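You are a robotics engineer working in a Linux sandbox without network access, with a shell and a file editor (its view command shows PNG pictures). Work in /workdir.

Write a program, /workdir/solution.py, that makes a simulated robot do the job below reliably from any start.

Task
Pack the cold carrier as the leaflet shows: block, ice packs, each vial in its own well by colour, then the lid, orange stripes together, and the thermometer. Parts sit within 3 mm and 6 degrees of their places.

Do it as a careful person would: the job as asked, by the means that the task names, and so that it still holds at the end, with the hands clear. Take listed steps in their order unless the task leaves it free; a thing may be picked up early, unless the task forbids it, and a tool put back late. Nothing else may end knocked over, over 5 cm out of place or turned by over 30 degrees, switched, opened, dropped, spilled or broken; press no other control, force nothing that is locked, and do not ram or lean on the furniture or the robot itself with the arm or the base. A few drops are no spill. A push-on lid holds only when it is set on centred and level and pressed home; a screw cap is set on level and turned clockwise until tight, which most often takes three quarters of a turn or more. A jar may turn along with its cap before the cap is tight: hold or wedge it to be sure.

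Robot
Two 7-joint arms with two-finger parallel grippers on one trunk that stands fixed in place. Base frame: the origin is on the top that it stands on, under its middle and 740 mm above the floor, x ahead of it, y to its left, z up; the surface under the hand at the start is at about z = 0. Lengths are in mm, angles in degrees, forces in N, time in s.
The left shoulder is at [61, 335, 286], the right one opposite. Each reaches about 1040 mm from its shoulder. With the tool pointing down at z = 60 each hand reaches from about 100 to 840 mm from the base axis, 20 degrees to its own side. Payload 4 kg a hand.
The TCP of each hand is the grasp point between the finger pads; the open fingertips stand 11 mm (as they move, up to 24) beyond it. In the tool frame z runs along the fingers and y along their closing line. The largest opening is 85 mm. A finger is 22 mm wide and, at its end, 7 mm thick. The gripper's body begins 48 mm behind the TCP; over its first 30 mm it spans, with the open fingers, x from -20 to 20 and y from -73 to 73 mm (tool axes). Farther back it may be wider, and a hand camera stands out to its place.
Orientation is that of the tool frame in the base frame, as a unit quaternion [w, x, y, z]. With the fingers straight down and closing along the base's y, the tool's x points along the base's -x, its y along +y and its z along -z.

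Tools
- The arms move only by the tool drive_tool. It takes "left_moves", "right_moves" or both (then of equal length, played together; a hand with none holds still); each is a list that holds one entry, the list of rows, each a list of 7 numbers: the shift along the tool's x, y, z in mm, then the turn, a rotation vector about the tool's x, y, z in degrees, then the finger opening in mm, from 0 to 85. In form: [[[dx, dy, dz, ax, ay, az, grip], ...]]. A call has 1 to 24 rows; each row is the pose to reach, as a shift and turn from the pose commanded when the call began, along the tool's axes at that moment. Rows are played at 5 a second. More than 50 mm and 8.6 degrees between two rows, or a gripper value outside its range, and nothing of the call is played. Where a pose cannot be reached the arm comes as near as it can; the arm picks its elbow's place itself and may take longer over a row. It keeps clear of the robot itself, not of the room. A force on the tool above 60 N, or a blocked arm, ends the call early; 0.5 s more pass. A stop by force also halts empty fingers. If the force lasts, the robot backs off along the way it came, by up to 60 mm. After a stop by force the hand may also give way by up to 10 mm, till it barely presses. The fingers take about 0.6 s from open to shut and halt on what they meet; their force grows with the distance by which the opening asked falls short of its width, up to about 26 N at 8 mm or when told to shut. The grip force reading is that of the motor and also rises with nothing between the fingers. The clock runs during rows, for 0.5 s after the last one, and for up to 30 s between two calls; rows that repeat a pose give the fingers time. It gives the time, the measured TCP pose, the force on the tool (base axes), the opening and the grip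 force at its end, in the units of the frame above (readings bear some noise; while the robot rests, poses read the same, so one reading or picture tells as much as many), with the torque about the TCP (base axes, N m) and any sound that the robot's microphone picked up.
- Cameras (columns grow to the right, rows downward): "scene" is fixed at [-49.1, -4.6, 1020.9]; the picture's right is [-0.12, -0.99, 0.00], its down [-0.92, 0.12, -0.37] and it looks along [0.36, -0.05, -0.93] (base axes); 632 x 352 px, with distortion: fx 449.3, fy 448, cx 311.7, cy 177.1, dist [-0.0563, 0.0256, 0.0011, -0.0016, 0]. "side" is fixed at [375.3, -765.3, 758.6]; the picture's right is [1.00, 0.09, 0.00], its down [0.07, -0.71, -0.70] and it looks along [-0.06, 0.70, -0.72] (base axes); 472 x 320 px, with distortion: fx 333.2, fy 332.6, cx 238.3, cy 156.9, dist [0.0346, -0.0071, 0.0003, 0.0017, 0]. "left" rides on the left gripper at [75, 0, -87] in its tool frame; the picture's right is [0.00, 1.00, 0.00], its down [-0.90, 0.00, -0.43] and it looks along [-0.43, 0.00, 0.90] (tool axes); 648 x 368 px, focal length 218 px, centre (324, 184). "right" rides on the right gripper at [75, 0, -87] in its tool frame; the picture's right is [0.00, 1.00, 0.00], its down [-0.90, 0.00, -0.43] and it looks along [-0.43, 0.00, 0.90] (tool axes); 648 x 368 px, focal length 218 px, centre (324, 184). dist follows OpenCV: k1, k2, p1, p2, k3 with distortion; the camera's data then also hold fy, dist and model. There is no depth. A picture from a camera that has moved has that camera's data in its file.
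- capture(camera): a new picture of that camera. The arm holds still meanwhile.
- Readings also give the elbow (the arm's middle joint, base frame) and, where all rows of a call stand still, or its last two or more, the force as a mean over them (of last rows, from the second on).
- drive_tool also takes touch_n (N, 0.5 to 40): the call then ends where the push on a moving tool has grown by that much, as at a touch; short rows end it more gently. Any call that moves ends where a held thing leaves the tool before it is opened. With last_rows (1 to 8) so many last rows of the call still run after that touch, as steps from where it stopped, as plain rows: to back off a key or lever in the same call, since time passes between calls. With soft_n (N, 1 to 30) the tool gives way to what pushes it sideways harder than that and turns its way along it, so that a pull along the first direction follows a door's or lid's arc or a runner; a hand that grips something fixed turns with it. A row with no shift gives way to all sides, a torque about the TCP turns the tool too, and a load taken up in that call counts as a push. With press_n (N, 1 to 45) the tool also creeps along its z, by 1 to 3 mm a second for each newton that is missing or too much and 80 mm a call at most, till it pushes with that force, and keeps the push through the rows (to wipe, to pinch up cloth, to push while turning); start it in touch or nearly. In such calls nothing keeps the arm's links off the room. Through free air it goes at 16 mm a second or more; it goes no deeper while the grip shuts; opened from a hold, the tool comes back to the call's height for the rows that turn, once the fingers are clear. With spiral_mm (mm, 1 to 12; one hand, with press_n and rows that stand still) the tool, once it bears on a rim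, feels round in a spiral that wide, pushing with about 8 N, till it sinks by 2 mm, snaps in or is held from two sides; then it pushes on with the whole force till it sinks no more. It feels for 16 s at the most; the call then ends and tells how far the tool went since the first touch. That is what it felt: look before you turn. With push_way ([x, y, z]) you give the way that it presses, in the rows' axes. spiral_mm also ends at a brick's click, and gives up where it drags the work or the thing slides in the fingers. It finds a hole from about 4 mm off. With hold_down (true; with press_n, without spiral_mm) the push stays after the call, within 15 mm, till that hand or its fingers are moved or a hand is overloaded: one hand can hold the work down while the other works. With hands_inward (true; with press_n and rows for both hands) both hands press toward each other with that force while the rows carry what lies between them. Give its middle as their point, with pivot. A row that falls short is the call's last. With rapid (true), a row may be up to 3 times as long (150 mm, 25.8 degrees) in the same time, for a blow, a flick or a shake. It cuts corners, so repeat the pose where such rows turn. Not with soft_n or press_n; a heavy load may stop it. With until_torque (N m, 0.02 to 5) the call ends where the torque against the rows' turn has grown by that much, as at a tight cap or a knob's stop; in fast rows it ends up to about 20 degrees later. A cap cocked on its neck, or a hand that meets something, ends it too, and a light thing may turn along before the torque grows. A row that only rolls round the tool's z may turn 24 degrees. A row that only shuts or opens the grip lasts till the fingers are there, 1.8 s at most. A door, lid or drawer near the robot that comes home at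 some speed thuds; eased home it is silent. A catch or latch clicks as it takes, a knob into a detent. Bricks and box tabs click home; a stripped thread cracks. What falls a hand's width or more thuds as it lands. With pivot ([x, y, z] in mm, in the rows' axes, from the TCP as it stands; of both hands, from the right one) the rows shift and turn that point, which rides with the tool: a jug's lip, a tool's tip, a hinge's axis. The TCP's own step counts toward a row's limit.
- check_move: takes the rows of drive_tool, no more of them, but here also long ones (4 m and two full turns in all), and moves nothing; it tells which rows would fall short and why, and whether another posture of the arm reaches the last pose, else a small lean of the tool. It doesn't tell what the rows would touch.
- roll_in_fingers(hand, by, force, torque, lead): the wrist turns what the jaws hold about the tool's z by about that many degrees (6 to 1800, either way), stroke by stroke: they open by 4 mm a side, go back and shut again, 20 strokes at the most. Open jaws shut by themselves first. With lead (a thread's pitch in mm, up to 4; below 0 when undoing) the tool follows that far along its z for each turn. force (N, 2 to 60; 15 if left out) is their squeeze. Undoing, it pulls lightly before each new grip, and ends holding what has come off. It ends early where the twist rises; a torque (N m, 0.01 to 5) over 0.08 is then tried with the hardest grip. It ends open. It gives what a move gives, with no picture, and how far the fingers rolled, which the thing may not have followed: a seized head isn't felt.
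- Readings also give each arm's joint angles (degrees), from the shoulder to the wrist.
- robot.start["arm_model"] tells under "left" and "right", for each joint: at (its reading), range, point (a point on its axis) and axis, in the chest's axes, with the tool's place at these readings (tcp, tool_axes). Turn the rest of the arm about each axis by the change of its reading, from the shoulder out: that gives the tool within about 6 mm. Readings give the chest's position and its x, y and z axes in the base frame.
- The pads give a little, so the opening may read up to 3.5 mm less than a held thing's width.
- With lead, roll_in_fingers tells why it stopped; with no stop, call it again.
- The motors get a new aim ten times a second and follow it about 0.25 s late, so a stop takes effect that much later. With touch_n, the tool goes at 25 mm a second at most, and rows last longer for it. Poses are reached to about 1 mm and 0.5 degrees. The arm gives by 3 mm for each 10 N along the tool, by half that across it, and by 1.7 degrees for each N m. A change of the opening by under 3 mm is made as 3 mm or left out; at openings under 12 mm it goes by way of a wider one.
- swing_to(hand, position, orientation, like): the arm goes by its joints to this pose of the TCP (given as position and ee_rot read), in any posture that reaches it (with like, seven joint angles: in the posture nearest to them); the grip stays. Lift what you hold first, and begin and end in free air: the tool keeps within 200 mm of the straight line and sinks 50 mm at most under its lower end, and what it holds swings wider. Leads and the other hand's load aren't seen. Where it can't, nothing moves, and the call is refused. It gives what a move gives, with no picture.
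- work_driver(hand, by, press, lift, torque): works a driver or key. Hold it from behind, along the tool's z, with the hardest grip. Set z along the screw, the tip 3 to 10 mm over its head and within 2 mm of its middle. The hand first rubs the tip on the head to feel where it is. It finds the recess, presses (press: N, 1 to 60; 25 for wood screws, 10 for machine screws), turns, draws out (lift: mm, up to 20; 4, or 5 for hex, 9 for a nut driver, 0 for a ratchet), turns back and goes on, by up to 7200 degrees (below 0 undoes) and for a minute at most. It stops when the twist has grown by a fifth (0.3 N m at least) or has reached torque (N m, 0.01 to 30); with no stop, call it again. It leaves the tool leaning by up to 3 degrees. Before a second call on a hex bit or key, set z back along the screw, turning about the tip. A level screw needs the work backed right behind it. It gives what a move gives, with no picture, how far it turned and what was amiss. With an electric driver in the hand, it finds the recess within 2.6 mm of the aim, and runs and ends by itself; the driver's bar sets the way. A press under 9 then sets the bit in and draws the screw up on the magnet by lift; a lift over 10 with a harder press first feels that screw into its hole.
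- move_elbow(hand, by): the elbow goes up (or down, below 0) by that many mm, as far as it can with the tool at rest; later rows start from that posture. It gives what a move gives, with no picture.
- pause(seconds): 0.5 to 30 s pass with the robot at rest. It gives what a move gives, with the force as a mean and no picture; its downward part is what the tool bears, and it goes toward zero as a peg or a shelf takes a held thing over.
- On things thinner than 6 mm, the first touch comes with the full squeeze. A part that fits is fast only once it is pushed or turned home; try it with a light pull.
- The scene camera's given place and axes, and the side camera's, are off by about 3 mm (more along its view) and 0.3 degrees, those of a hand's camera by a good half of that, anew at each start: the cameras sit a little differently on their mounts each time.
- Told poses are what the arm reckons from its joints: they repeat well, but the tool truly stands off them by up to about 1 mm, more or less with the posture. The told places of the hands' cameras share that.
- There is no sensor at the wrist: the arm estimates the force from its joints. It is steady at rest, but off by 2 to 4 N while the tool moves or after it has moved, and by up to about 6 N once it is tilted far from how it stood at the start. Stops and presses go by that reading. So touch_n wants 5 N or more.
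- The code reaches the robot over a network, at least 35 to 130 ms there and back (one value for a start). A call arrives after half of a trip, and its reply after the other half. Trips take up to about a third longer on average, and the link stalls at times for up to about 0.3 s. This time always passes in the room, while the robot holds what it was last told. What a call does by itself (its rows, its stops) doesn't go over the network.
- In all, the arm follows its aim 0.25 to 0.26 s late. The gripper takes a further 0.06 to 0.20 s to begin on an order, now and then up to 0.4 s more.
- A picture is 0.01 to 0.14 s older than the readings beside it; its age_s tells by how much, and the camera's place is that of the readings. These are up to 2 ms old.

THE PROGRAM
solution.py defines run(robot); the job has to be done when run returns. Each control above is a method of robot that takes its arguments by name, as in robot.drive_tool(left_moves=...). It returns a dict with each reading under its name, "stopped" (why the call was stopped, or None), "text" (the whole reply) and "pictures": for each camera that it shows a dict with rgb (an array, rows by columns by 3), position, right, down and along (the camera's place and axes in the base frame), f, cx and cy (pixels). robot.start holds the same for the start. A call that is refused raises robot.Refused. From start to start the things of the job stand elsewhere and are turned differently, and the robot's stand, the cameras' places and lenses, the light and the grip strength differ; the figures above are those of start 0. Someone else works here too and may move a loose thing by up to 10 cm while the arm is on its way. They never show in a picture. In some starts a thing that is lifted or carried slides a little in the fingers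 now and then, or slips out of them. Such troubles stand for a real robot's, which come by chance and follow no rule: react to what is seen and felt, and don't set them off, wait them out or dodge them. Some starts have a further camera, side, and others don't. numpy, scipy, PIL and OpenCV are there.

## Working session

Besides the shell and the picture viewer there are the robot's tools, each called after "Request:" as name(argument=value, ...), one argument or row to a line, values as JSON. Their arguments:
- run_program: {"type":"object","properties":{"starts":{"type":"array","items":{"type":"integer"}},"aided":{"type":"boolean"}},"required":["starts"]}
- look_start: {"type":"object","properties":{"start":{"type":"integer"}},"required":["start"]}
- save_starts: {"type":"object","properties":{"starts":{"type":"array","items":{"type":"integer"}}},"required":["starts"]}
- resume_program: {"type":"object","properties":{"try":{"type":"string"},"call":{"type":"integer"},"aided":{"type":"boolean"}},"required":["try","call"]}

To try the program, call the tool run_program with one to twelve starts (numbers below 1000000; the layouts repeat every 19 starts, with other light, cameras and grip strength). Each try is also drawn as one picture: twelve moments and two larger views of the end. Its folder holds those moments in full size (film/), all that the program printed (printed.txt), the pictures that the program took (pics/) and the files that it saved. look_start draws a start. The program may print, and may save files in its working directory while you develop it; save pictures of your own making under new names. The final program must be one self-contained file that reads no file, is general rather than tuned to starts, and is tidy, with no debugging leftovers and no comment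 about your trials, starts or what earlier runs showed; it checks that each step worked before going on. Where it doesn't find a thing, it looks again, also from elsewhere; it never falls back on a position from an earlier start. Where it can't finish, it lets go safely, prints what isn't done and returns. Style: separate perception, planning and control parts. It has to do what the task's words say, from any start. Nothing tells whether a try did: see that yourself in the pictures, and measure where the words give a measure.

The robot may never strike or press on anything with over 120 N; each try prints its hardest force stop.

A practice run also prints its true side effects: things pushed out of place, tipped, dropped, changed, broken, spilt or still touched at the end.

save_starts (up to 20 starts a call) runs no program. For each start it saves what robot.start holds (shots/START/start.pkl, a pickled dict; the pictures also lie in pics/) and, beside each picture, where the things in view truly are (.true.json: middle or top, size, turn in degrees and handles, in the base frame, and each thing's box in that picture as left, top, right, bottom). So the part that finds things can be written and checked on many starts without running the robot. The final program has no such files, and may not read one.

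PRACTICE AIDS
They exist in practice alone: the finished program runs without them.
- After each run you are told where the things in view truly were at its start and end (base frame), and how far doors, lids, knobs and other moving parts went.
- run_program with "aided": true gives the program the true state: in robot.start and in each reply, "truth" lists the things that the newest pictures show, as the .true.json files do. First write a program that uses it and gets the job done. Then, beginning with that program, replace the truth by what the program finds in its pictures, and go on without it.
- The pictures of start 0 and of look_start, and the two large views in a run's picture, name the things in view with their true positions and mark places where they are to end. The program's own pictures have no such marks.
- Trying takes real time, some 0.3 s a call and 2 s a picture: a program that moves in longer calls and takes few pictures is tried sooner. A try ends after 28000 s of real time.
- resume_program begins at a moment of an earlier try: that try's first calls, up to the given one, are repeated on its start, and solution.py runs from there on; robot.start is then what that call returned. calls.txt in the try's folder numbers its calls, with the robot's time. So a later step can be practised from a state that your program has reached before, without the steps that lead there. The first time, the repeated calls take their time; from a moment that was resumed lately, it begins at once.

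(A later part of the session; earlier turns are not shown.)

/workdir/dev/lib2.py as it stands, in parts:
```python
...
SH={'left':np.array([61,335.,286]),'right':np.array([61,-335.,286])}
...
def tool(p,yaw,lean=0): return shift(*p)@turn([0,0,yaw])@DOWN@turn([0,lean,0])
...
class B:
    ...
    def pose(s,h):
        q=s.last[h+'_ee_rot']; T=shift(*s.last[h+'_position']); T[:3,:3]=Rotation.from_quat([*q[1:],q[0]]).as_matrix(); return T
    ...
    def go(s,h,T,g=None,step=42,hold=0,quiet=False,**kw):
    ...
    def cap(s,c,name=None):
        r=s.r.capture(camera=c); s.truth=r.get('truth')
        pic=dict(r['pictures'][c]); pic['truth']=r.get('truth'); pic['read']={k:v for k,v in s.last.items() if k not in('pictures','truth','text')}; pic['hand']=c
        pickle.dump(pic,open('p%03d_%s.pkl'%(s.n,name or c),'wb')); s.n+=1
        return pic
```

```bash
cd /workdir; head -c 12000 runs/008_start0/printed.txt
```

```text
go l [330. 560. 320.] err [ 0.4 -0.5  0.5] [-0.3  0.2  0.2]  F [2.0, -2.8, -0.9] w 85.1 t 6.0 j [-30   7  12  97  -2  77  42]
go r [ 480. -300.  300.] err [ 0.   0.4 -0.6] [ 0.1  0.1 -0.1]  F [-0.4, -2.3, 0.7] w 85.1 t 12.0 j [-22  20 -37  88  12  76 -16]
go r [ 480. -300.  300.] err [-0.1 -0.7  0.5] [0. 0. 0.]  F [-0.8, -2.4, -0.2] w 85.1 t 12.8 j [-22  20 -37  88  12  76 -16]
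go r [ 480. -300.  300.] err [-0.2  0.1 -0.7] [0.  0.1 0. ]  F [-1.2, -1.6, 0.8] w 85.1 t 13.7 j [-22  20 -37  88  12  76 -16]
go r [ 480. -300.  300.] err [0.8 0.1 0.1] [0.  0.1 0. ]  F [0.1, -1.8, 0.4] w 85.1 t 14.7 j [-22  20 -37  88  12  76 -16]
go r [ 380. -200.  200.] err [ 0.2 -0.4 -1. ] [-0.2 -0.1 -0.1]  F [0.1, -1.8, 2.3] w 85.1 t 17.1 j [ -1  15 -29 113   9  54 -92]
go r [ 380. -200.  200.] err [0.4 0.3 0.4] [-0.3 -0.2 -0. ]  F [0.3, -0.9, 1.6] w 85.1 t 17.9 j [ -1  15 -29 113   9  54 -92]
go r [ 380. -200.  200.] err [-0.5 -0.4  0. ] [ 0.3 -0.2  0.1]  F [-0.8, -2.0, 2.0] w 85.1 t 18.8 j [ -2  15 -29 113   9  54 -91]
go r [ 380. -200.  200.] err [ 0.5 -0.6  0.1] [ 0.3  0.2 -0. ]  F [-0.3, -1.3, 1.2] w 85.1 t 19.8 j [ -2  15 -29 113   8  54 -91]
go r [ 300. -400.  180.] err [0.2 0.3 0.7] [-0.3  0.   0.1]  F [-0.9, -1.8, 0.5] w 85.1 t 24.2 j [-103   10  -68  134  -16   42   98]
go r [ 300. -400.  180.] err [ 0.   0.4 -0.4] [ 0.3 -0.1  0. ]  F [0.5, -0.1, 1.7] w 85.1 t 25.0 j [-103   11  -67  134  -16   41   98]
go r [ 300. -400.  180.] err [-0.2 -0.2  0.4] [-0.3  0.   0. ]  F [-2.3, -0.8, 2.6] w 85.1 t 26.0 j [-103   10  -68  134  -16   41   98]
go r [ 300. -400.  180.] err [-0.2 -0.3  0.3] [ 0.3 -0.1  0. ]  F [-1.6, -0.6, 2.4] w 85.1 t 26.9 j [-103   10  -67  134  -16   42   98]
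go r [ 420. -100.  200.] err [ 0.2  0.5 -1.1] [-0.2 -0.1  0.1]  F [2.4, -0.7, 0.9] w 85.1 t 30.5 j [ 11  45 -26  73   2  92 -34]
go r [ 420. -100.  200.] err [ 0.1 -0.1  0. ] [0.  0.4 0.1]  F [0.9, -0.3, 0.6] w 85.1 t 31.2 j [ 10  45 -26  72   2  92 -34]
go r [ 420. -100.  200.] err [ 0.1 -0.2  0. ] [-0.1 -0.1 -0.3]  F [0.3, -1.9, 0.7] w 85.1 t 32.2 j [ 10  44 -26  73   2  91 -35]
go r [ 420. -100.  200.] err [ 0.  -0.2  0. ] [ 0.4 -0.2  0.1]  F [0.7, -2.2, 1.2] w 85.1 t 33.2 j [ 10  44 -26  73   2  91 -34]
go r [ 420. -100.  160.] err [-0.2 -0.1  0.3] [-0.1  0.   0.1]  F [1.3, -1.1, 1.1] w 85.1 t 34.0 j [ 11  47 -25  76   3  86 -34]
go r [ 420. -100.  160.] err [-0.2 -0.1  0.1] [-0.1 -0.1  0.1]  F [1.2, -0.9, 0.9] w 85.1 t 34.8 j [ 11  47 -25  76   3  86 -34]
go r [ 420. -100.  160.] err [ 0.8  0.3 -0.4] [ 0.   0.4 -0.4]  F [1.9, -0.4, 2.2] w 85.1 t 35.7 j [ 11  47 -25  75   2  87 -34]
go r [ 420. -100.  160.] err [-0.6  0.1 -0.1] [-0.1 -0.1  0.1]  F [2.0, -1.6, 0.9] w 85.1 t 36.7 j [ 11  47 -25  76   3  86 -34]
go r [ 350. -300.  200.] err [-0.3 -0.5 -0.6] [ 0.2 -0.2 -0.3]  F [-1.2, -2.2, 0.8] w 85.1 t 41.1 j [-80  47 -79 121   7  52  90]
go r [ 350. -300.  200.] err [-0.1  0.5  0.9] [-0.4  0.   0.2]  F [-1.2, -0.5, -0.1] w 85.1 t 41.8 j [-80  46 -79 120   7  52  90]
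go r [ 350. -300.  200.] err [-0.3 -0.3 -0.4] [ 0.  -0.1  0.2]  F [-0.4, -1.0, 3.4] w 85.1 t 42.8 j [-80  47 -79 120   7  52  90]
go r [ 350. -300.  200.] err [ 0.1  0.  -0.4] [ 0.1  0.4 -0.3]  F [-1.9, -1.7, 1.9] w 85.1 t 43.8 j [-80  47 -79 120   7  52  90]
go r [ 400. -300.  250.] err [0.3 0.7 0.6] [-0.  -0.2  0.1]  F [0.0, -0.9, 1.0] w 85.1 t 48.1 j [-34  13 -46 108  10  64 -16]
{'stopped': None, 'text': 'right hand would fall short: row 4, 5 (row 4: joint 4 at its end (1 is at the shoulder); short by 18.0 mm and 0.0 degrees; no clear posture reaches the last pose from here; it does with the tool turned by [-21.0, 21.0, 0.0] degrees about the base axes)', 'right hand would fall short': 'row 4, 5 (row 4: joint 4 at its end (1 is at the shoulder); short by 18.0 mm and 0.0 degrees; no clear posture reaches the last pose from here; it does with the tool turned by [-21.0, 21.0, 0.0] degrees about the base axes)'}
{'stopped': None, 'text': 'every row is in reach', 'every row is in reach': ''}
{'stopped': None, 'text': 'right hand would fall short: row 3, 4, 5 (row 3: joint 4 at its end (1 is at the shoulder); short by 27.0 mm and 3.0 degrees; no clear posture reaches the last pose from here)', 'right hand would fall short': 'row 3, 4, 5 (row 3: joint 4 at its end (1 is at the shoulder); short by 27.0 mm and 3.0 degrees; no clear posture reaches the last pose from here)'}
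{'stopped': None, 'text': 'right hand would fall short: row 12, 13 (row 12: joint 4 at its end (1 is at the shoulder); short by 48.0 mm and 0.0 degrees; no clear posture reaches the last pose from here; it does with the tool turned by [30.0, 0.0, 0.0] degrees about the base axes)', 'right hand would fall short': 'row 12, 13 (row 12: joint 4 at its end (1 is at the shoulder); short by 48.0 mm and 0.0 degrees; no clear posture reaches the last pose from here; it does with the tool turned by [30.0, 0.0, 0.0] degrees about the base axes)'}
{'stopped': None, 'text': 'every row is in reach', 'every row is in reach': ''}
{'stopped': None, 'text': 'every row is in reach', 'every row is in reach': ''}
go r [ 170. -330.  150.] err [32.5  4.  15. ] [0.  0.5 0.2]  F [0.6, -0.5, -0.2] w 85.1 t 52.2 j [-87 -29 -55 145 -28  56  52]
time_s: 52.2
left_position: [330.5, 559.2, 320.5]
left_ee_rot: [0.002, 1.0, 0.0, -0.002]
left_ft_force: [1.6, -2.1, -1.0]
left_torque: [0.49, 0.17, -0.23]
left_gripper_width: 85.1
left_grasp_force: 0.1
left_joint angles: [-29.8, 6.7, 12.2, 97.0, -1.4, 76.8, 42.2]
left_elbow: [101.1, 360.0, 704.0]
right_position: [202.5, -326.0, 165.0]
right_ee_rot: [0.0, 1.0, 0.002, -0.004]
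right_ft_force: [0.6, -0.5, -0.2]
right_torque: [0.06, -0.03, -0.05]
right_gripper_width: 85.1
right_grasp_force: 0.0
right_joint angles: [-87.4, -28.6, -55.2, 144.7, -27.9, 56.4, 52.4]
right_elbow: [42.0, -124.1, 652.9]
right hand out of reach, approached as far as the arm can: row 7 (row 7: joint 4 at its end (1 is at the shoulder); short by 36.0 mm and 0.0 degrees)
right joints allow a turn about the tool's z of: [130.0, -130.0]
chest position: [-0.1, 0.2, 285.9]
chest axes: [[1.0, 0.0, 0.0], [0.0, 1.0, 0.0], [0.0, 0.0, 1.0]]
go r [ 202.5 -326.   165. ] err [0.  0.1 0. ] [ 0.1  0.  -0. ]  F [0.6, -0.4, -0.2] w 85.1 t 52.9 j [-87 -29 -55 145 -28  56  52]
go r [ 400. -300.  250.] err [-1.  -0.6  0.6] [-0.1  0.2 -0.5]  F [-0.3, -1.9, -0.6] w 85.1 t 54.7 j [-117  -32  -89  107  -33   76   37]
go r [ 400. -300.  250.] err [ 0.2 -0.2  0.3] [-0.1 -0.5  0.1]  F [0.0, -1.4, 2.8] w 85.1 t 55.5 j [-117  -32  -89  107  -33   75   37]
go r [ 400. -300.  250.] err [ 0.4  0.1 -0.8] [ 0.5 -0.   0.1]  F [-0.4, -1.0, 2.5] w 29.6 t 56.8 j [-118  -32  -90  107  -33   76   37]
time_s: 56.8
left_position: [330.5, 559.2, 320.5]
left_ee_rot: [0.002, 1.0, 0.0, -0.002]
left_ft_force: [1.5, -2.1, -0.9]
left_torque: [0.47, 0.16, -0.23]
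left_gripper_width: 85.1
left_grasp_force: 0.0
left_joint angles: [-29.8, 6.7, 12.2, 97.0, -1.4, 76.8, 42.2]
left_elbow: [101.1, 360.0, 704.0]
right_position: [400.4, -299.9, 249.2]
right_ee_rot: [-0.004, 1.0, 0.001, 0.0]
right_ft_force: [-0.4, -1.0, 2.5]
right_torque: [0.15, -0.36, 0.01]
right_gripper_width: 29.6
right_grasp_force: 0.0
right_joint angles: [-117.7, -31.7, -89.7, 107.2, -33.3, 75.8, 37.4]
right_elbow: [155.0, -124.1, 640.0]
right joints allow a turn about the tool's z of: [250.0, -170.0]
chest position: [-0.1, 0.2, 285.9]
chest axes: [[1.0, 0.0, 0.0], [0.0, 1.0, 0.0], [0.0, 0.0, 1.0]]
time_s: 58.1
left_position: [330.5, 559.2, 320.5]
left_ee_rot: [0.002, 1.0, 0.0, -0.002]
left_ft_force: [1.6, -2.0, -0.9]
left_mean force: [1.53, -2.06, -0.9]
left_torque: [0.47, 0.17, -0.23]
left_gripper_width: 85.1
left_grasp_force: 0.0
left_joint angles: [-29.8, 6.7, 12.2, 97.0, -1.4, 76.8, 42.2]
left_elbow: [101.1, 360.0, 704.0]
right_position: [400.4, -299.9, 249.1]
right_ee_rot: [-0.004, 1.0, 0.001, 0.0]
right_ft_force: [-0.5, -1.0, 2.5]
right_mean force: [-0.44, -1.05, 2.5]
right_torque: [0.14, -0.37, 0.03]
right_gripper_width: 85.1
right_grasp_force: 0.0
right_joint angles: [-117.7, -31.7, -89.7, 107.2, -33.3, 75.8, 37.4]
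right_elbow: [155.0, -124.1, 640.0]
right joints allow a turn about the tool's z of: [250.0, -170.0]
chest position: [-0.1, 0.2, 285.9]
chest axes: [[1.0, 0.0, 0.0], [0.0, 1.0, 0.0], [0.0, 0.0, 1.0]]
time_s: 59.5
left_position: [330.5, 559.2, 320.5]
left_ee_rot: [0.002, 1.0, 0.0, -0.002]
left_ft_force: [1.4, -2.1, -0.9]
left_mean force: [1.53, -2.06, -0.89]
left_torque: [0.48, 0.15, -0.23]
left_gripper_width: 85.1
left_grasp_force: 0.0
left_joint angles: [-29.8, 6.7, 12.2, 97.0, -1.4, 76.8, 42.2]
left_elbow: [101.1, 360.0, 704.0]
right_position: [400.2, -299.9, 249.6]
right_ee_rot: [-0.004, 1.0, 0.001, 0.0]
right_ft_force: [-0.5, -1.2, 2.0]
right_mean force: [-0.47, -1.15, 2.2]
right_torque: [0.13, -0.37, -0.01]
right_gripper_width: 0.0
right_grasp_force: 20.6
right_joint angles: [-117.7, -31.7, -89.7, 107.1, -33.2, 75.9, 37.3]
right_elbow: [155.0, -124.1, 640.0]
right joints allow a turn about the tool's z of: [250.0, -170.0]
chest position: [-0.1, 0.2, 285.9]
chest axes: [[1.0, 0.0, 0.0], [0.0, 1.0, 0.0], [0.0, 0.0, 1.0]]
time_s: 60.6
left_position: [330.5, 559.2, 320.5]
left_ee_rot: [0.002, 1.0, 0.0, -0.002]
left_ft_force: [1.5, -2.1, -0.9]
left_mean force: [1.51, -2.06, -0.9]
left_torque: [0.48, 0.15, -0.23]
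left_gripper_width: 85.1
left_grasp_force: 0.2
left_joint angles: [-29.8, 6.7, 12.2, 97.0, -1.4, 76.8, 42.2]
left_elbow: [101.1, 360.0, 704.0]
right_position: [400.2, -299.9, 249.6]
right_ee_rot: [-0.004, 1.0, 0.001, 0.0]
right_ft_force: [-0.5, -1.2, 1.9]
right_mean force: [-0.49, -1.25, 1.93]
right_torque: [0.13, -0.37, 0.0]
right_gripper_width: 0.0
right_grasp_force: 21.2
right_joint angles: [-117.7, -31.7, -89.7, 107.1, -33.2, 75.9, 37.3]
right_elbow: [155.0, -124.1, 640.0]
chest position: [-0.1, 0.2, 285.9]
chest axes: [[1.0, 0.0, 0.0], [0.0, 1.0, 0.0], [0.0, 0.0, 1.0]]
```

```bash
cd /workdir; cat dev/lib2.py > solution.py; cat >> solution.py <<'E'
def run(robot):
    b=B(robot); T={}
    def note():
        for t in b.truth or []:
            if 'centre' in t: T[(t['name'],round(t['centre'][0]/5),round(t['centre'][1]/5))]=t
    note()
    for c in('left','right'):
        pic=dict(robot.start['pictures'][c]); pic['hand']=c; pic['read']={k:v for k,v in robot.start.items() if k not in('pictures','truth','text')}; pic['truth']=b.truth
        pickle.dump(pic,open('p%03d_start.pkl'%b.n,'wb')); b.n+=1
    def view(h,p,name,yaw=180):
        p=np.array(p,float); r=np.hypot(*(p[:2]-SH[h][:2]))
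        if r<260: p[2]=max(p[2],np.sqrt(260**2-r*r)+286-309.5)
        b.go(h,tool(p,yaw),hold=1,quiet=True); b.cap(h,name); note()
    b.go('right',tool([400,-400,300],180),quiet=True) if b.pose('left')[1,3]<330 else None
    b.go('left',tool([400,520,300],180),quiet=True)
    for p in [(480,-40),(300,-40),(300,-260),(480,-260),(480,-480),(300,-480)]: view('right',[*p,300],'hi')
    for p in [(480,480),(480,300),(480,120),(300,120),(300,300),(300,480)]: view('left',[*p,300],'hi')
    vb=[t for t in T.values() if t['name']=='vial board'][0]['centre']
    for d in [(-70,-160),(130,-160),(130,-20),(-70,-20),(-70,120),(130,120)]: view('right',[vb[0]+d[0],vb[1]+d[1],185],'lo')
    th=[t for t in T.values() if t['name']=='dial thermometer'][0]
    vs=sorted([t for t in T.values() if t['name']=='frozen vial'],key=lambda t:(t['centre'][2],t['centre'][0]))[:2]
    for t,n in [(th,'th')]+[(v,'vial') for v in vs]:
        c=t['centre']; x=min(c[0],vb[0]+170)
        b.go('right',tool([*b.pose('right')[:2,3],230],180),quiet=True)
        b.go('right',tool([x,c[1]+70,230],180),quiet=True)
        view('right',[x,c[1]+70,140],n); view('right',[x,c[1],120],n)
    pickle.dump(list(T.values()),open('truth.pkl','wb'))
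E
```

```text
(no output)
```

Request:
run_program(
  starts=[59,60,61,62,63,64,65,66,67,68],
  aided=true,
)

```text
start 59: the program ran to its end; ended at 62 s after 57 calls; force stops 0; side effects: none; picture: runs/009_start59/film.png
truly, at the start (base frame, mm): cold carrier base middle [422.0, 193.0, 26.0], turned -2.0 degrees; cold block middle [450.0, -43.0, 37.0], turned 138.0 degrees; cold carrier lid middle [446.0, 419.0, 63.0], turned -91.0 degrees; frozen vial middle [362.0, -33.0, 29.0], turned -90.0 degrees; frozen vial middle [362.0, -108.0, 29.0], turned -90.0 degrees; frozen vial middle [362.0, -183.0, 29.0], turned -90.0 degrees; frozen vial middle [297.0, -33.0, 29.0], turned -90.0 degrees; frozen vial middle [222.0, -98.0, 6.0], turned 101.0 degrees; frozen vial middle [196.0, -181.0, 25.0], turned -135.0 degrees; ice pack middle [307.0, 471.0, 37.0], turned -91.0 degrees; ice pack middle [306.0, 371.0, 37.0], turned -91.0 degrees; dial thermometer middle [390.0, -278.0, 24.0], turned 44.0 degrees; teal t-shirt middle [404.0, 680.0, 49.0], its own corners (two of the hem, then the upper outer ends) [[413.0, 587.0, 10.0], [385.0, 690.0, 7.0], [534.0, 599.0, 17.0], [344.0, 612.0, 6.0]], the middle of its top edge [436.0, 789.0, 10.0], 12% lying open; laundry basket middle [427.0, 688.0, 43.0], turned 0.0 degrees; ice pack board middle [386.0, 420.0, 8.0], turned -91.0 degrees; vial board middle [387.0, -108.0, 19.0], turned -90.0 degrees
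truly, at the end (base frame, mm): cold carrier base middle [422.0, 193.0, 26.0], turned -2.0 degrees; cold block middle [450.0, -43.0, 37.0], turned 138.0 degrees; cold carrier lid middle [446.0, 419.0, 63.0], turned -91.0 degrees; frozen vial middle [362.0, -33.0, 29.0], turned -90.0 degrees; frozen vial middle [362.0, -108.0, 29.0], turned -90.0 degrees; frozen vial middle [362.0, -183.0, 29.0], turned -90.0 degrees; frozen vial middle [297.0, -33.0, 29.0], turned -90.0 degrees; frozen vial middle [222.0, -98.0, 6.0], turned 101.0 degrees; frozen vial middle [196.0, -181.0, 25.0], turned -135.0 degrees; ice pack middle [307.0, 471.0, 37.0], turned -91.0 degrees; ice pack middle [306.0, 371.0, 37.0], turned -91.0 degrees; dial thermometer middle [390.0, -278.0, 24.0], turned 44.0 degrees; vial board middle [387.0, -108.0, 19.0], turned -90.0 degrees; ice pack board middle [386.0, 420.0, 8.0], turned -91.0 degrees; teal t-shirt middle [404.0, 680.0, 49.0], its own corners (two of the hem, then the upper outer ends) [[413.0, 587.0, 10.0], [385.0, 690.0, 7.0], [534.0, 599.0, 17.0], [344.0, 612.0, 6.0]], the middle of its top edge [436.0, 789.0, 10.0], 12% lying open; laundry basket middle [427.0, 688.0, 43.0], turned 0.0 degrees

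start 60: the program ran to its end; ended at 66 s after 58 calls; force stops 0; side effects: none; picture: runs/009_start60/film.png
truly, at the start (base frame, mm): cold carrier base middle [324.0, -65.0, 26.0], turned 7.0 degrees; cold block middle [435.0, -230.0, 37.0], turned 78.0 degrees; cold carrier lid middle [440.0, 214.0, 63.0], turned -90.0 degrees; frozen vial middle [362.0, -233.0, 29.0], turned -90.0 degrees; frozen vial middle [362.0, -308.0, 29.0], turned -90.0 degrees; frozen vial middle [362.0, -383.0, 29.0], turned -90.0 degrees; frozen vial middle [297.0, -233.0, 29.0], turned -90.0 degrees; frozen vial middle [297.0, -308.0, 29.0], turned -90.0 degrees; frozen vial middle [344.0, -447.0, 25.0], turned 108.0 degrees; ice pack middle [300.0, 264.0, 37.0], turned -90.0 degrees; ice pack middle [300.0, 164.0, 37.0], turned -90.0 degrees; dial thermometer middle [540.0, -506.0, 24.0], turned 20.0 degrees; vial board middle [387.0, -308.0, 19.0], turned -90.0 degrees; cold carrier leaflet middle [644.0, -50.0, 133.0], turned -90.0 degrees; ice pack board middle [380.0, 214.0, 8.0], turned -90.0 degrees
truly, at the end (base frame, mm): cold carrier base middle [324.0, -65.0, 26.0], turned 7.0 degrees; cold block middle [435.0, -230.0, 37.0], turned 78.0 degrees; cold carrier lid middle [440.0, 214.0, 63.0], turned -90.0 degrees; frozen vial middle [362.0, -233.0, 29.0], turned -90.0 degrees; frozen vial middle [362.0, -308.0, 29.0], turned -90.0 degrees; frozen vial middle [362.0, -383.0, 29.0], turned -90.0 degrees; frozen vial middle [297.0, -233.0, 29.0], turned -90.0 degrees; frozen vial middle [297.0, -308.0, 29.0], turned -90.0 degrees; frozen vial middle [344.0, -447.0, 25.0], turned 108.0 degrees; ice pack middle [300.0, 264.0, 37.0], turned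 -90.0 degrees; ice pack middle [300.0, 164.0, 37.0], turned -90.0 degrees; dial thermometer middle [540.0, -506.0, 24.0], turned 20.0 degrees; vial board middle [387.0, -308.0, 19.0], turned -90.0 degrees; teal t-shirt middle [404.0, 480.0, 49.0], its own corners (two of the hem, then the upper outer ends) [[413.0, 387.0, 10.0], [385.0, 490.0, 7.0], [534.0, 399.0, 17.0], [344.0, 412.0, 6.0]], the middle of its top edge [436.0, 589.0, 10.0], 12% lying open; laundry basket middle [427.0, 488.0, 43.0], turned 0.0 degrees; cold carrier leaflet middle [644.0, -50.0, 133.0], turned -90.0 degrees

start 61: the program ran to its end; ended at 61 s after 58 calls; force stops 0; side effects: none; picture: runs/009_start61/film.png
truly, at the start (base frame, mm): cold carrier base middle [325.0, -77.0, 26.0], turned -4.0 degrees; cold block middle [396.0, -228.0, 37.0], turned 110.0 degrees; cold carrier lid middle [399.0, 201.0, 63.0], turned 1.0 degrees; frozen vial middle [297.0, -290.0, 29.0], turned -78.0 degrees; frozen vial middle [313.0, -363.0, 29.0], turned -78.0 degrees; frozen vial middle [328.0, -437.0, 29.0], turned -78.0 degrees; frozen vial middle [233.0, -304.0, 29.0], turned -78.0 degrees; frozen vial middle [249.0, -377.0, 29.0], turned -78.0 degrees; frozen vial middle [193.0, -444.0, 25.0], turned -61.0 degrees; ice pack middle [250.0, 219.0, 37.0], turned -90.0 degrees; ice pack middle [249.0, 119.0, 37.0], turned -90.0 degrees; dial thermometer middle [426.0, -416.0, 28.0], turned -78.0 degrees; cold carrier leaflet middle [594.0, -100.0, 133.0], turned -90.0 degrees; vial board middle [337.0, -358.0, 19.0], turned -78.0 degrees; ice pack board middle [330.0, 169.0, 8.0], turned -90.0 degrees
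truly, at the end (base frame, mm): cold carrier base middle [325.0, -77.0, 26.0], turned -4.0 degrees; cold block middle [396.0, -228.0, 37.0], turned 110.0 degrees; cold carrier lid middle [399.0, 201.0, 63.0], turned 1.0 degrees; frozen vial middle [297.0, -290.0, 29.0], turned -78.0 degrees; frozen vial middle [313.0, -363.0, 29.0], turned -78.0 degrees; frozen vial middle [328.0, -437.0, 29.0], turned -78.0 degrees; frozen vial middle [233.0, -304.0, 29.0], turned -78.0 degrees; frozen vial middle [249.0, -377.0, 29.0], turned -78.0 degrees; frozen vial middle [193.0, -444.0, 25.0], turned -61.0 degrees; ice pack middle [250.0, 219.0, 37.0], turned -90.0 degrees; ice pack middle [249.0, 119.0, 37.0], turned -90.0 degrees; dial thermometer middle [426.0, -416.0, 28.0], turned -78.0 degrees; vial board middle [337.0, -358.0, 19.0], turned -78.0 degrees; teal t-shirt middle [354.0, 430.0, 49.0], its own corners (two of the hem, then the upper outer ends) [[363.0, 337.0, 10.0], [335.0, 440.0, 7.0], [484.0, 349.0, 17.0], [294.0, 362.0, 6.0]], the middle of its top edge [386.0, 539.0, 10.0], 12% lying open; laundry basket middle [377.0, 438.0, 43.0], turned 0.0 degrees; cold carrier leaflet middle [594.0, -100.0, 133.0], turned -90.0 degrees

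start 62: the program ran to its end; ended at 62 s after 58 calls; force stops 0; side effects: none; picture: runs/009_start62/film.png
truly, at the start (base frame, mm): cold carrier base middle [390.0, -51.0, 26.0], turned 25.0 degrees; cold block middle [440.0, -238.0, 37.0], turned -44.0 degrees; cold carrier lid middle [448.0, 211.0, 63.0], turned -92.0 degrees; frozen vial middle [362.0, -233.0, 29.0], turned -90.0 degrees; frozen vial middle [362.0, -308.0, 29.0], turned -90.0 degrees; frozen vial middle [396.0, -479.0, 25.0], turned -11.0 degrees; frozen vial middle [297.0, -233.0, 29.0], turned -90.0 degrees; frozen vial middle [297.0, -308.0, 29.0], turned -90.0 degrees; frozen vial middle [359.0, -471.0, 25.0], turned 147.0 degrees; ice pack middle [309.0, 266.0, 37.0], turned -92.0 degrees; ice pack middle [306.0, 166.0, 37.0], turned -92.0 degrees; dial thermometer middle [462.0, -383.0, 28.0], turned -90.0 degrees; vial board middle [387.0, -308.0, 19.0], turned -90.0 degrees; ice pack board middle [388.0, 213.0, 8.0], turned -92.0 degrees; cold carrier leaflet middle [644.0, -50.0, 133.0], turned -90.0 degrees
truly, at the end (base frame, mm): cold carrier base middle [390.0, -51.0, 26.0], turned 25.0 degrees; cold block middle [440.0, -238.0, 37.0], turned -44.0 degrees; cold carrier lid middle [448.0, 211.0, 63.0], turned -92.0 degrees; frozen vial middle [362.0, -233.0, 29.0], turned -90.0 degrees; frozen vial middle [362.0, -308.0, 29.0], turned -90.0 degrees; frozen vial middle [396.0, -479.0, 25.0], turned -11.0 degrees; frozen vial middle [297.0, -233.0, 29.0], turned -90.0 degrees; frozen vial middle [297.0, -308.0, 29.0], turned -90.0 degrees; frozen vial middle [359.0, -471.0, 25.0], turned 147.0 degrees; ice pack middle [309.0, 266.0, 37.0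], turned -92.0 degrees; ice pack middle [306.0, 166.0, 37.0], turned -92.0 degrees; dial thermometer middle [462.0, -383.0, 28.0], turned -90.0 degrees; vial board middle [387.0, -308.0, 19.0], turned -90.0 degrees; teal t-shirt middle [404.0, 480.0, 49.0], its own corners (two of the hem, then the upper outer ends) [[413.0, 387.0, 10.0], [385.0, 490.0, 7.0], [534.0, 399.0, 17.0], [344.0, 412.0, 6.0]], the middle of its top edge [436.0, 589.0, 10.0], 12% lying open; laundry basket middle [427.0, 488.0, 43.0], turned 0.0 degrees; ice pack board middle [388.0, 213.0, 8.0], turned -92.0 degrees

start 63: the program ran to its end; ended at 62 s after 58 calls; force stops 0; side effects: none; picture: runs/009_start63/film.png
truly, at the start (base frame, mm): cold carrier base middle [413.0, -72.0, 26.0], turned 5.0 degrees; cold block middle [448.0, -246.0, 37.0], turned 69.0 degrees; cold carrier lid middle [472.0, 213.0, 63.0], turned -89.0 degrees; frozen vial middle [362.0, -233.0, 29.0], turned -90.0 degrees; frozen vial middle [362.0, -308.0, 29.0], turned -90.0 degrees; frozen vial middle [362.0, -383.0, 29.0], turned -90.0 degrees; frozen vial middle [297.0, -233.0, 29.0], turned -90.0 degrees; frozen vial middle [297.0, -308.0, 29.0], turned -90.0 degrees; frozen vial middle [320.0, -448.0, 25.0], turned -157.0 degrees; ice pack middle [302.0, 257.0, 37.0], turned -89.0 degrees; ice pack middle [304.0, 157.0, 37.0], turned -89.0 degrees; dial thermometer middle [462.0, -383.0, 28.0], turned -90.0 degrees; ice pack board middle [383.0, 208.0, 8.0], turned -89.0 degrees; vial board middle [387.0, -308.0, 19.0], turned -90.0 degrees; cold carrier leaflet middle [646.0, -33.0, 133.0], turned -90.0 degrees; teal t-shirt middle [404.0, 480.0, 49.0], its own corners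 (two of the hem, then the upper outer ends) [[413.0, 387.0, 10.0], [385.0, 490.0, 7.0], [534.0, 399.0, 17.0], [344.0, 412.0, 6.0]], the middle of its top edge [436.0, 589.0, 10.0], 12% lying open
truly, at the end (base frame, mm): cold carrier base middle [413.0, -72.0, 26.0], turned 5.0 degrees; cold block middle [448.0, -246.0, 37.0], turned 69.0 degrees; cold carrier lid middle [472.0, 213.0, 63.0], turned -89.0 degrees; frozen vial middle [362.0, -233.0, 29.0], turned -90.0 degrees; frozen vial middle [362.0, -308.0, 29.0], turned -90.0 degrees; frozen vial middle [362.0, -383.0, 29.0], turned -90.0 degrees; frozen vial middle [297.0, -233.0, 29.0], turned -90.0 degrees; frozen vial middle [297.0, -308.0, 29.0], turned -90.0 degrees; frozen vial middle [320.0, -448.0, 25.0], turned -157.0 degrees; ice pack middle [302.0, 257.0, 37.0], turned -89.0 degrees; ice pack middle [304.0, 157.0, 37.0], turned -89.0 degrees; dial thermometer middle [462.0, -383.0, 28.0], turned -90.0 degrees; vial board middle [387.0, -308.0, 19.0], turned -90.0 degrees; teal t-shirt middle [404.0, 480.0, 49.0], its own corners (two of the hem, then the upper outer ends) [[413.0, 387.0, 10.0], [385.0, 490.0, 7.0], [534.0, 399.0, 17.0], [344.0, 412.0, 6.0]], the middle of its top edge [436.0, 589.0, 10.0], 12% lying open; laundry basket middle [427.0, 488.0, 43.0], turned 0.0 degrees; cold carrier leaflet middle [646.0, -33.0, 133.0], turned -90.0 degrees

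start 64: the program ran to its end; ended at 59 s after 58 calls; force stops 0; side effects: none; picture: runs/009_start64/film.png
truly, at the start (base frame, mm): cold carrier base middle [433.0, -50.0, 26.0], turned 70.0 degrees; cold block middle [348.0, -234.0, 37.0], turned 0.0 degrees; cold carrier lid middle [449.0, 216.0, 63.0], turned -89.0 degrees; frozen vial middle [313.0, -334.0, 29.0], turned 0.0 degrees; frozen vial middle [388.0, -334.0, 29.0], turned 0.0 degrees; frozen vial middle [349.0, -466.0, 25.0], turned -158.0 degrees; frozen vial middle [313.0, -399.0, 29.0], turned 0.0 degrees; frozen vial middle [388.0, -399.0, 29.0], turned 0.0 degrees; frozen vial middle [239.0, -370.0, 25.0], turned -164.0 degrees; ice pack middle [308.0, 263.0, 37.0], turned -89.0 degrees; ice pack middle [310.0, 163.0, 37.0], turned -89.0 degrees; dial thermometer middle [463.0, -234.0, 28.0], turned 0.0 degrees; vial board middle [388.0, -309.0, 19.0], turned 0.0 degrees; cold carrier leaflet middle [644.0, -50.0, 133.0], turned -90.0 degrees; ice pack board middle [389.0, 215.0, 8.0], turned -89.0 degrees
truly, at the end (base frame, mm): cold carrier base middle [433.0, -50.0, 26.0], turned 70.0 degrees; cold block middle [348.0, -234.0, 37.0], turned 0.0 degrees; cold carrier lid middle [449.0, 216.0, 63.0], turned -89.0 degrees; frozen vial middle [313.0, -334.0, 29.0], turned 0.0 degrees; frozen vial middle [388.0, -334.0, 29.0], turned 0.0 degrees; frozen vial middle [349.0, -466.0, 25.0], turned -158.0 degrees; frozen vial middle [313.0, -399.0, 29.0], turned 0.0 degrees; frozen vial middle [388.0, -399.0, 29.0], turned 0.0 degrees; frozen vial middle [239.0, -370.0, 25.0], turned -164.0 degrees; ice pack middle [308.0, 263.0, 37.0], turned -89.0 degrees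; ice pack middle [310.0, 163.0, 37.0], turned -89.0 degrees; dial thermometer middle [463.0, -234.0, 28.0], turned 0.0 degrees; vial board middle [388.0, -309.0, 19.0], turned 0.0 degrees; teal t-shirt middle [404.0, 480.0, 49.0], its own corners (two of the hem, then the upper outer ends) [[413.0, 387.0, 10.0], [385.0, 490.0, 7.0], [534.0, 399.0, 17.0], [344.0, 412.0, 6.0]], the middle of its top edge [436.0, 589.0, 10.0], 12% lying open; laundry basket middle [427.0, 488.0, 43.0], turned 0.0 degrees; ice pack board middle [389.0, 215.0, 8.0], turned -89.0 degrees

start 65: the program ran to its end; ended at 60 s after 57 calls; force stops 0; side effects: none; picture: runs/009_start65/film.png
truly, at the start (base frame, mm): cold carrier base middle [357.0, 193.0, 26.0], turned -7.0 degrees; cold block middle [473.0, -27.0, 37.0], turned -26.0 degrees; cold carrier lid middle [445.0, 419.0, 63.0], turned -88.0 degrees; frozen vial middle [360.0, -27.0, 29.0], turned -92.0 degrees; frozen vial middle [357.0, -102.0, 29.0], turned -92.0 degrees; frozen vial middle [375.0, -256.0, 25.0], turned 59.0 degrees; frozen vial middle [295.0, -25.0, 29.0], turned -92.0 degrees; frozen vial middle [292.0, -100.0, 29.0], turned -92.0 degrees; frozen vial middle [203.0, -244.0, 25.0], turned -71.0 degrees; ice pack middle [303.0, 465.0, 37.0], turned -88.0 degrees; ice pack middle [306.0, 365.0, 37.0], turned -88.0 degrees; dial thermometer middle [455.0, -180.0, 28.0], turned -92.0 degrees; ice pack board middle [385.0, 417.0, 8.0], turned -88.0 degrees; teal t-shirt middle [404.0, 680.0, 49.0], its own corners (two of the hem, then the upper outer ends) [[413.0, 587.0, 10.0], [385.0, 690.0, 7.0], [534.0, 599.0, 17.0], [344.0, 612.0, 6.0]], the middle of its top edge [436.0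, 789.0, 10.0], 12% lying open; vial board middle [382.0, -103.0, 19.0], turned -92.0 degrees; laundry basket middle [427.0, 688.0, 43.0], turned 0.0 degrees
truly, at the end (base frame, mm): cold carrier base middle [357.0, 193.0, 26.0], turned -7.0 degrees; cold block middle [473.0, -27.0, 37.0], turned -26.0 degrees; cold carrier lid middle [445.0, 419.0, 63.0], turned -88.0 degrees; frozen vial middle [360.0, -27.0, 29.0], turned -92.0 degrees; frozen vial middle [357.0, -102.0, 29.0], turned -92.0 degrees; frozen vial middle [375.0, -256.0, 25.0], turned 59.0 degrees; frozen vial middle [295.0, -25.0, 29.0], turned -92.0 degrees; frozen vial middle [292.0, -100.0, 29.0], turned -92.0 degrees; frozen vial middle [203.0, -244.0, 25.0], turned -71.0 degrees; ice pack middle [303.0, 465.0, 37.0], turned -88.0 degrees; ice pack middle [306.0, 365.0, 37.0], turned -88.0 degrees; dial thermometer middle [455.0, -180.0, 28.0], turned -92.0 degrees; vial board middle [382.0, -103.0, 19.0], turned -92.0 degrees; ice pack board middle [385.0, 417.0, 8.0], turned -88.0 degrees; teal t-shirt middle [404.0, 680.0, 49.0], its own corners (two of the hem, then the upper outer ends) [[413.0, 587.0, 10.0], [385.0, 690.0, 7.0], [534.0, 599.0, 17.0], [344.0, 612.0, 6.0]], the middle of its top edge [436.0, 789.0, 10.0], 12% lying open; laundry basket middle [427.0, 688.0, 43.0], turned 0.0 degrees

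start 66: the program ran to its end; ended at 60 s after 58 calls; force stops 0; side effects: none; picture: runs/009_start66/film.png
truly, at the start (base frame, mm): cold carrier base middle [189.0, -48.0, 26.0], turned 46.0 degrees; cold block middle [376.0, -215.0, 37.0], turned 12.0 degrees; cold carrier lid middle [367.0, 237.0, 63.0], turned 0.0 degrees; frozen vial middle [262.0, -233.0, 29.0], turned -90.0 degrees; frozen vial middle [262.0, -308.0, 29.0], turned -90.0 degrees; frozen vial middle [262.0, -383.0, 29.0], turned -90.0 degrees; frozen vial middle [197.0, -233.0, 29.0], turned -90.0 degrees; frozen vial middle [139.0, -347.0, 25.0], turned 113.0 degrees; frozen vial middle [225.0, -474.0, 25.0], turned -148.0 degrees; ice pack middle [207.0, 258.0, 37.0], turned -90.0 degrees; ice pack middle [207.0, 158.0, 37.0], turned -90.0 degrees; dial thermometer middle [483.0, -307.0, 24.0], turned 48.0 degrees; cold carrier leaflet middle [544.0, -50.0, 133.0], turned -90.0 degrees; vial board middle [287.0, -308.0, 19.0], turned -90.0 degrees; ice pack board middle [287.0, 208.0, 8.0], turned -90.0 degrees
truly, at the end (base frame, mm): cold carrier base middle [189.0, -48.0, 26.0], turned 46.0 degrees; cold block middle [376.0, -215.0, 37.0], turned 12.0 degrees; cold carrier lid middle [367.0, 237.0, 63.0], turned 0.0 degrees; frozen vial middle [262.0, -233.0, 29.0], turned -90.0 degrees; frozen vial middle [262.0, -308.0, 29.0], turned -90.0 degrees; frozen vial middle [262.0, -383.0, 29.0], turned -90.0 degrees; frozen vial middle [197.0, -233.0, 29.0], turned -90.0 degrees; frozen vial middle [139.0, -347.0, 25.0], turned 113.0 degrees; frozen vial middle [225.0, -474.0, 25.0], turned -148.0 degrees; ice pack middle [207.0, 258.0, 37.0], turned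 -90.0 degrees; ice pack middle [207.0, 158.0, 37.0], turned -90.0 degrees; dial thermometer middle [483.0, -307.0, 24.0], turned 48.0 degrees; vial board middle [287.0, -308.0, 19.0], turned -90.0 degrees; teal t-shirt middle [304.0, 480.0, 49.0], its own corners (two of the hem, then the upper outer ends) [[313.0, 387.0, 10.0], [285.0, 490.0, 7.0], [434.0, 399.0, 17.0], [244.0, 412.0, 6.0]], the middle of its top edge [336.0, 589.0, 10.0], 12% lying open; laundry basket middle [327.0, 488.0, 43.0], turned 0.0 degrees; ice pack board middle [287.0, 208.0, 8.0], turned -90.0 degrees

start 67: the program ran to its end; ended at 63 s after 57 calls; force stops 0; side effects: none; picture: runs/009_start67/film.png
truly, at the start (base frame, mm): cold carrier base middle [373.0, 193.0, 26.0], turned -7.0 degrees; cold block middle [455.0, -27.0, 37.0], turned 118.0 degrees; cold carrier lid middle [497.0, 452.0, 63.0], turned -178.0 degrees; frozen vial middle [353.0, -31.0, 29.0], turned -89.0 degrees; frozen vial middle [354.0, -106.0, 29.0], turned -89.0 degrees; frozen vial middle [417.0, -255.0, 25.0], turned -22.0 degrees; frozen vial middle [288.0, -32.0, 29.0], turned -89.0 degrees; frozen vial middle [289.0, -107.0, 29.0], turned -89.0 degrees; frozen vial middle [364.0, -259.0, 25.0], turned -147.0 degrees; ice pack middle [300.0, 470.0, 37.0], turned -90.0 degrees; ice pack middle [301.0, 370.0, 37.0], turned -90.0 degrees; dial thermometer middle [595.0, -79.0, 16.0], turned -86.0 degrees; ice pack board middle [380.0, 421.0, 8.0], turned -90.0 degrees; vial board middle [379.0, -106.0, 19.0], turned -89.0 degrees; teal t-shirt middle [404.0, 680.0, 49.0], its own corners (two of the hem, then the upper outer ends) [[413.0, 587.0, 10.0], [385.0, 690.0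, 7.0], [534.0, 599.0, 17.0], [344.0, 612.0, 6.0]], the middle of its top edge [436.0, 789.0, 10.0], 12% lying open; laundry basket middle [427.0, 688.0, 43.0], turned 0.0 degrees
truly, at the end (base frame, mm): cold carrier base middle [373.0, 193.0, 26.0], turned -7.0 degrees; cold block middle [455.0, -27.0, 37.0], turned 118.0 degrees; cold carrier lid middle [497.0, 452.0, 63.0], turned -178.0 degrees; frozen vial middle [353.0, -31.0, 29.0], turned -89.0 degrees; frozen vial middle [354.0, -106.0, 29.0], turned -89.0 degrees; frozen vial middle [417.0, -255.0, 25.0], turned -22.0 degrees; frozen vial middle [288.0, -32.0, 29.0], turned -89.0 degrees; frozen vial middle [289.0, -107.0, 29.0], turned -89.0 degrees; frozen vial middle [364.0, -259.0, 25.0], turned -147.0 degrees; ice pack middle [300.0, 470.0, 37.0], turned -90.0 degrees; ice pack middle [301.0, 370.0, 37.0], turned -90.0 degrees; dial thermometer middle [595.0, -79.0, 16.0], turned -86.0 degrees; vial board middle [379.0, -106.0, 19.0], turned -89.0 degrees; ice pack board middle [380.0, 421.0, 8.0], turned -90.0 degrees; teal t-shirt middle [404.0, 680.0, 49.0], its own corners (two of the hem, then the upper outer ends) [[413.0, 587.0, 10.0], [385.0, 690.0, 7.0], [534.0, 599.0, 17.0], [344.0, 612.0, 6.0]], the middle of its top edge [436.0, 789.0, 10.0], 12% lying open; laundry basket middle [427.0, 688.0, 43.0], turned 0.0 degrees

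start 68: the program ran to its end; ended at 63 s after 58 calls; force stops 0; side effects: none; picture: runs/009_start68/film.png
truly, at the start (base frame, mm): cold carrier base middle [373.0, -60.0, 26.0], turned -158.0 degrees; cold block middle [436.0, -237.0, 37.0], turned 85.0 degrees; cold carrier lid middle [422.0, 223.0, 63.0], turned -99.0 degrees; frozen vial middle [362.0, -233.0, 29.0], turned -90.0 degrees; frozen vial middle [362.0, -308.0, 29.0], turned -90.0 degrees; frozen vial middle [373.0, -456.0, 25.0], turned -86.0 degrees; frozen vial middle [297.0, -233.0, 29.0], turned -90.0 degrees; frozen vial middle [238.0, -320.0, 25.0], turned -66.0 degrees; frozen vial middle [297.0, -383.0, 29.0], turned -90.0 degrees; ice pack middle [297.0, 237.0, 37.0], turned -85.0 degrees; ice pack middle [305.0, 137.0, 37.0], turned -85.0 degrees; dial thermometer middle [524.0, -449.0, 16.0], turned -97.0 degrees; ice pack board middle [381.0, 194.0, 8.0], turned -85.0 degrees; vial board middle [387.0, -308.0, 19.0], turned -90.0 degrees; cold carrier leaflet middle [644.0, -50.0, 133.0], turned -90.0 degrees; teal t-shirt middle [404.0, 480.0, 49.0], its own corners (two of the hem, then the upper outer ends) [[413.0, 387.0, 10.0], [385.0, 490.0, 7.0], [534.0, 399.0, 17.0], [344.0, 412.0, 6.0]], the middle of its top edge [436.0, 589.0, 10.0], 12% lying open
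truly, at the end (base frame, mm): cold carrier base middle [373.0, -60.0, 26.0], turned -158.0 degrees; cold block middle [436.0, -237.0, 37.0], turned 85.0 degrees; cold carrier lid middle [422.0, 223.0, 63.0], turned -99.0 degrees; frozen vial middle [362.0, -233.0, 29.0], turned -90.0 degrees; frozen vial middle [362.0, -308.0, 29.0], turned -90.0 degrees; frozen vial middle [373.0, -456.0, 25.0], turned -86.0 degrees; frozen vial middle [297.0, -233.0, 29.0], turned -90.0 degrees; frozen vial middle [238.0, -320.0, 25.0], turned -66.0 degrees; frozen vial middle [297.0, -383.0, 29.0], turned -90.0 degrees; ice pack middle [297.0, 237.0, 37.0], turned -85.0 degrees; ice pack middle [305.0, 137.0, 37.0], turned -85.0 degrees; dial thermometer middle [524.0, -449.0, 16.0], turned -97.0 degrees; vial board middle [387.0, -308.0, 19.0], turned -90.0 degrees; teal t-shirt middle [404.0, 480.0, 49.0], its own corners (two of the hem, then the upper outer ends) [[413.0, 387.0, 10.0], [385.0, 490.0, 7.0], [534.0, 399.0, 17.0], [344.0, 412.0, 6.0]], the middle of its top edge [436.0, 589.0, 10.0], 12% lying open; laundry basket middle [427.0, 488.0, 43.0], turned 0.0 degrees; ice pack board middle [381.0, 194.0, 8.0], turned -85.0 degrees
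```

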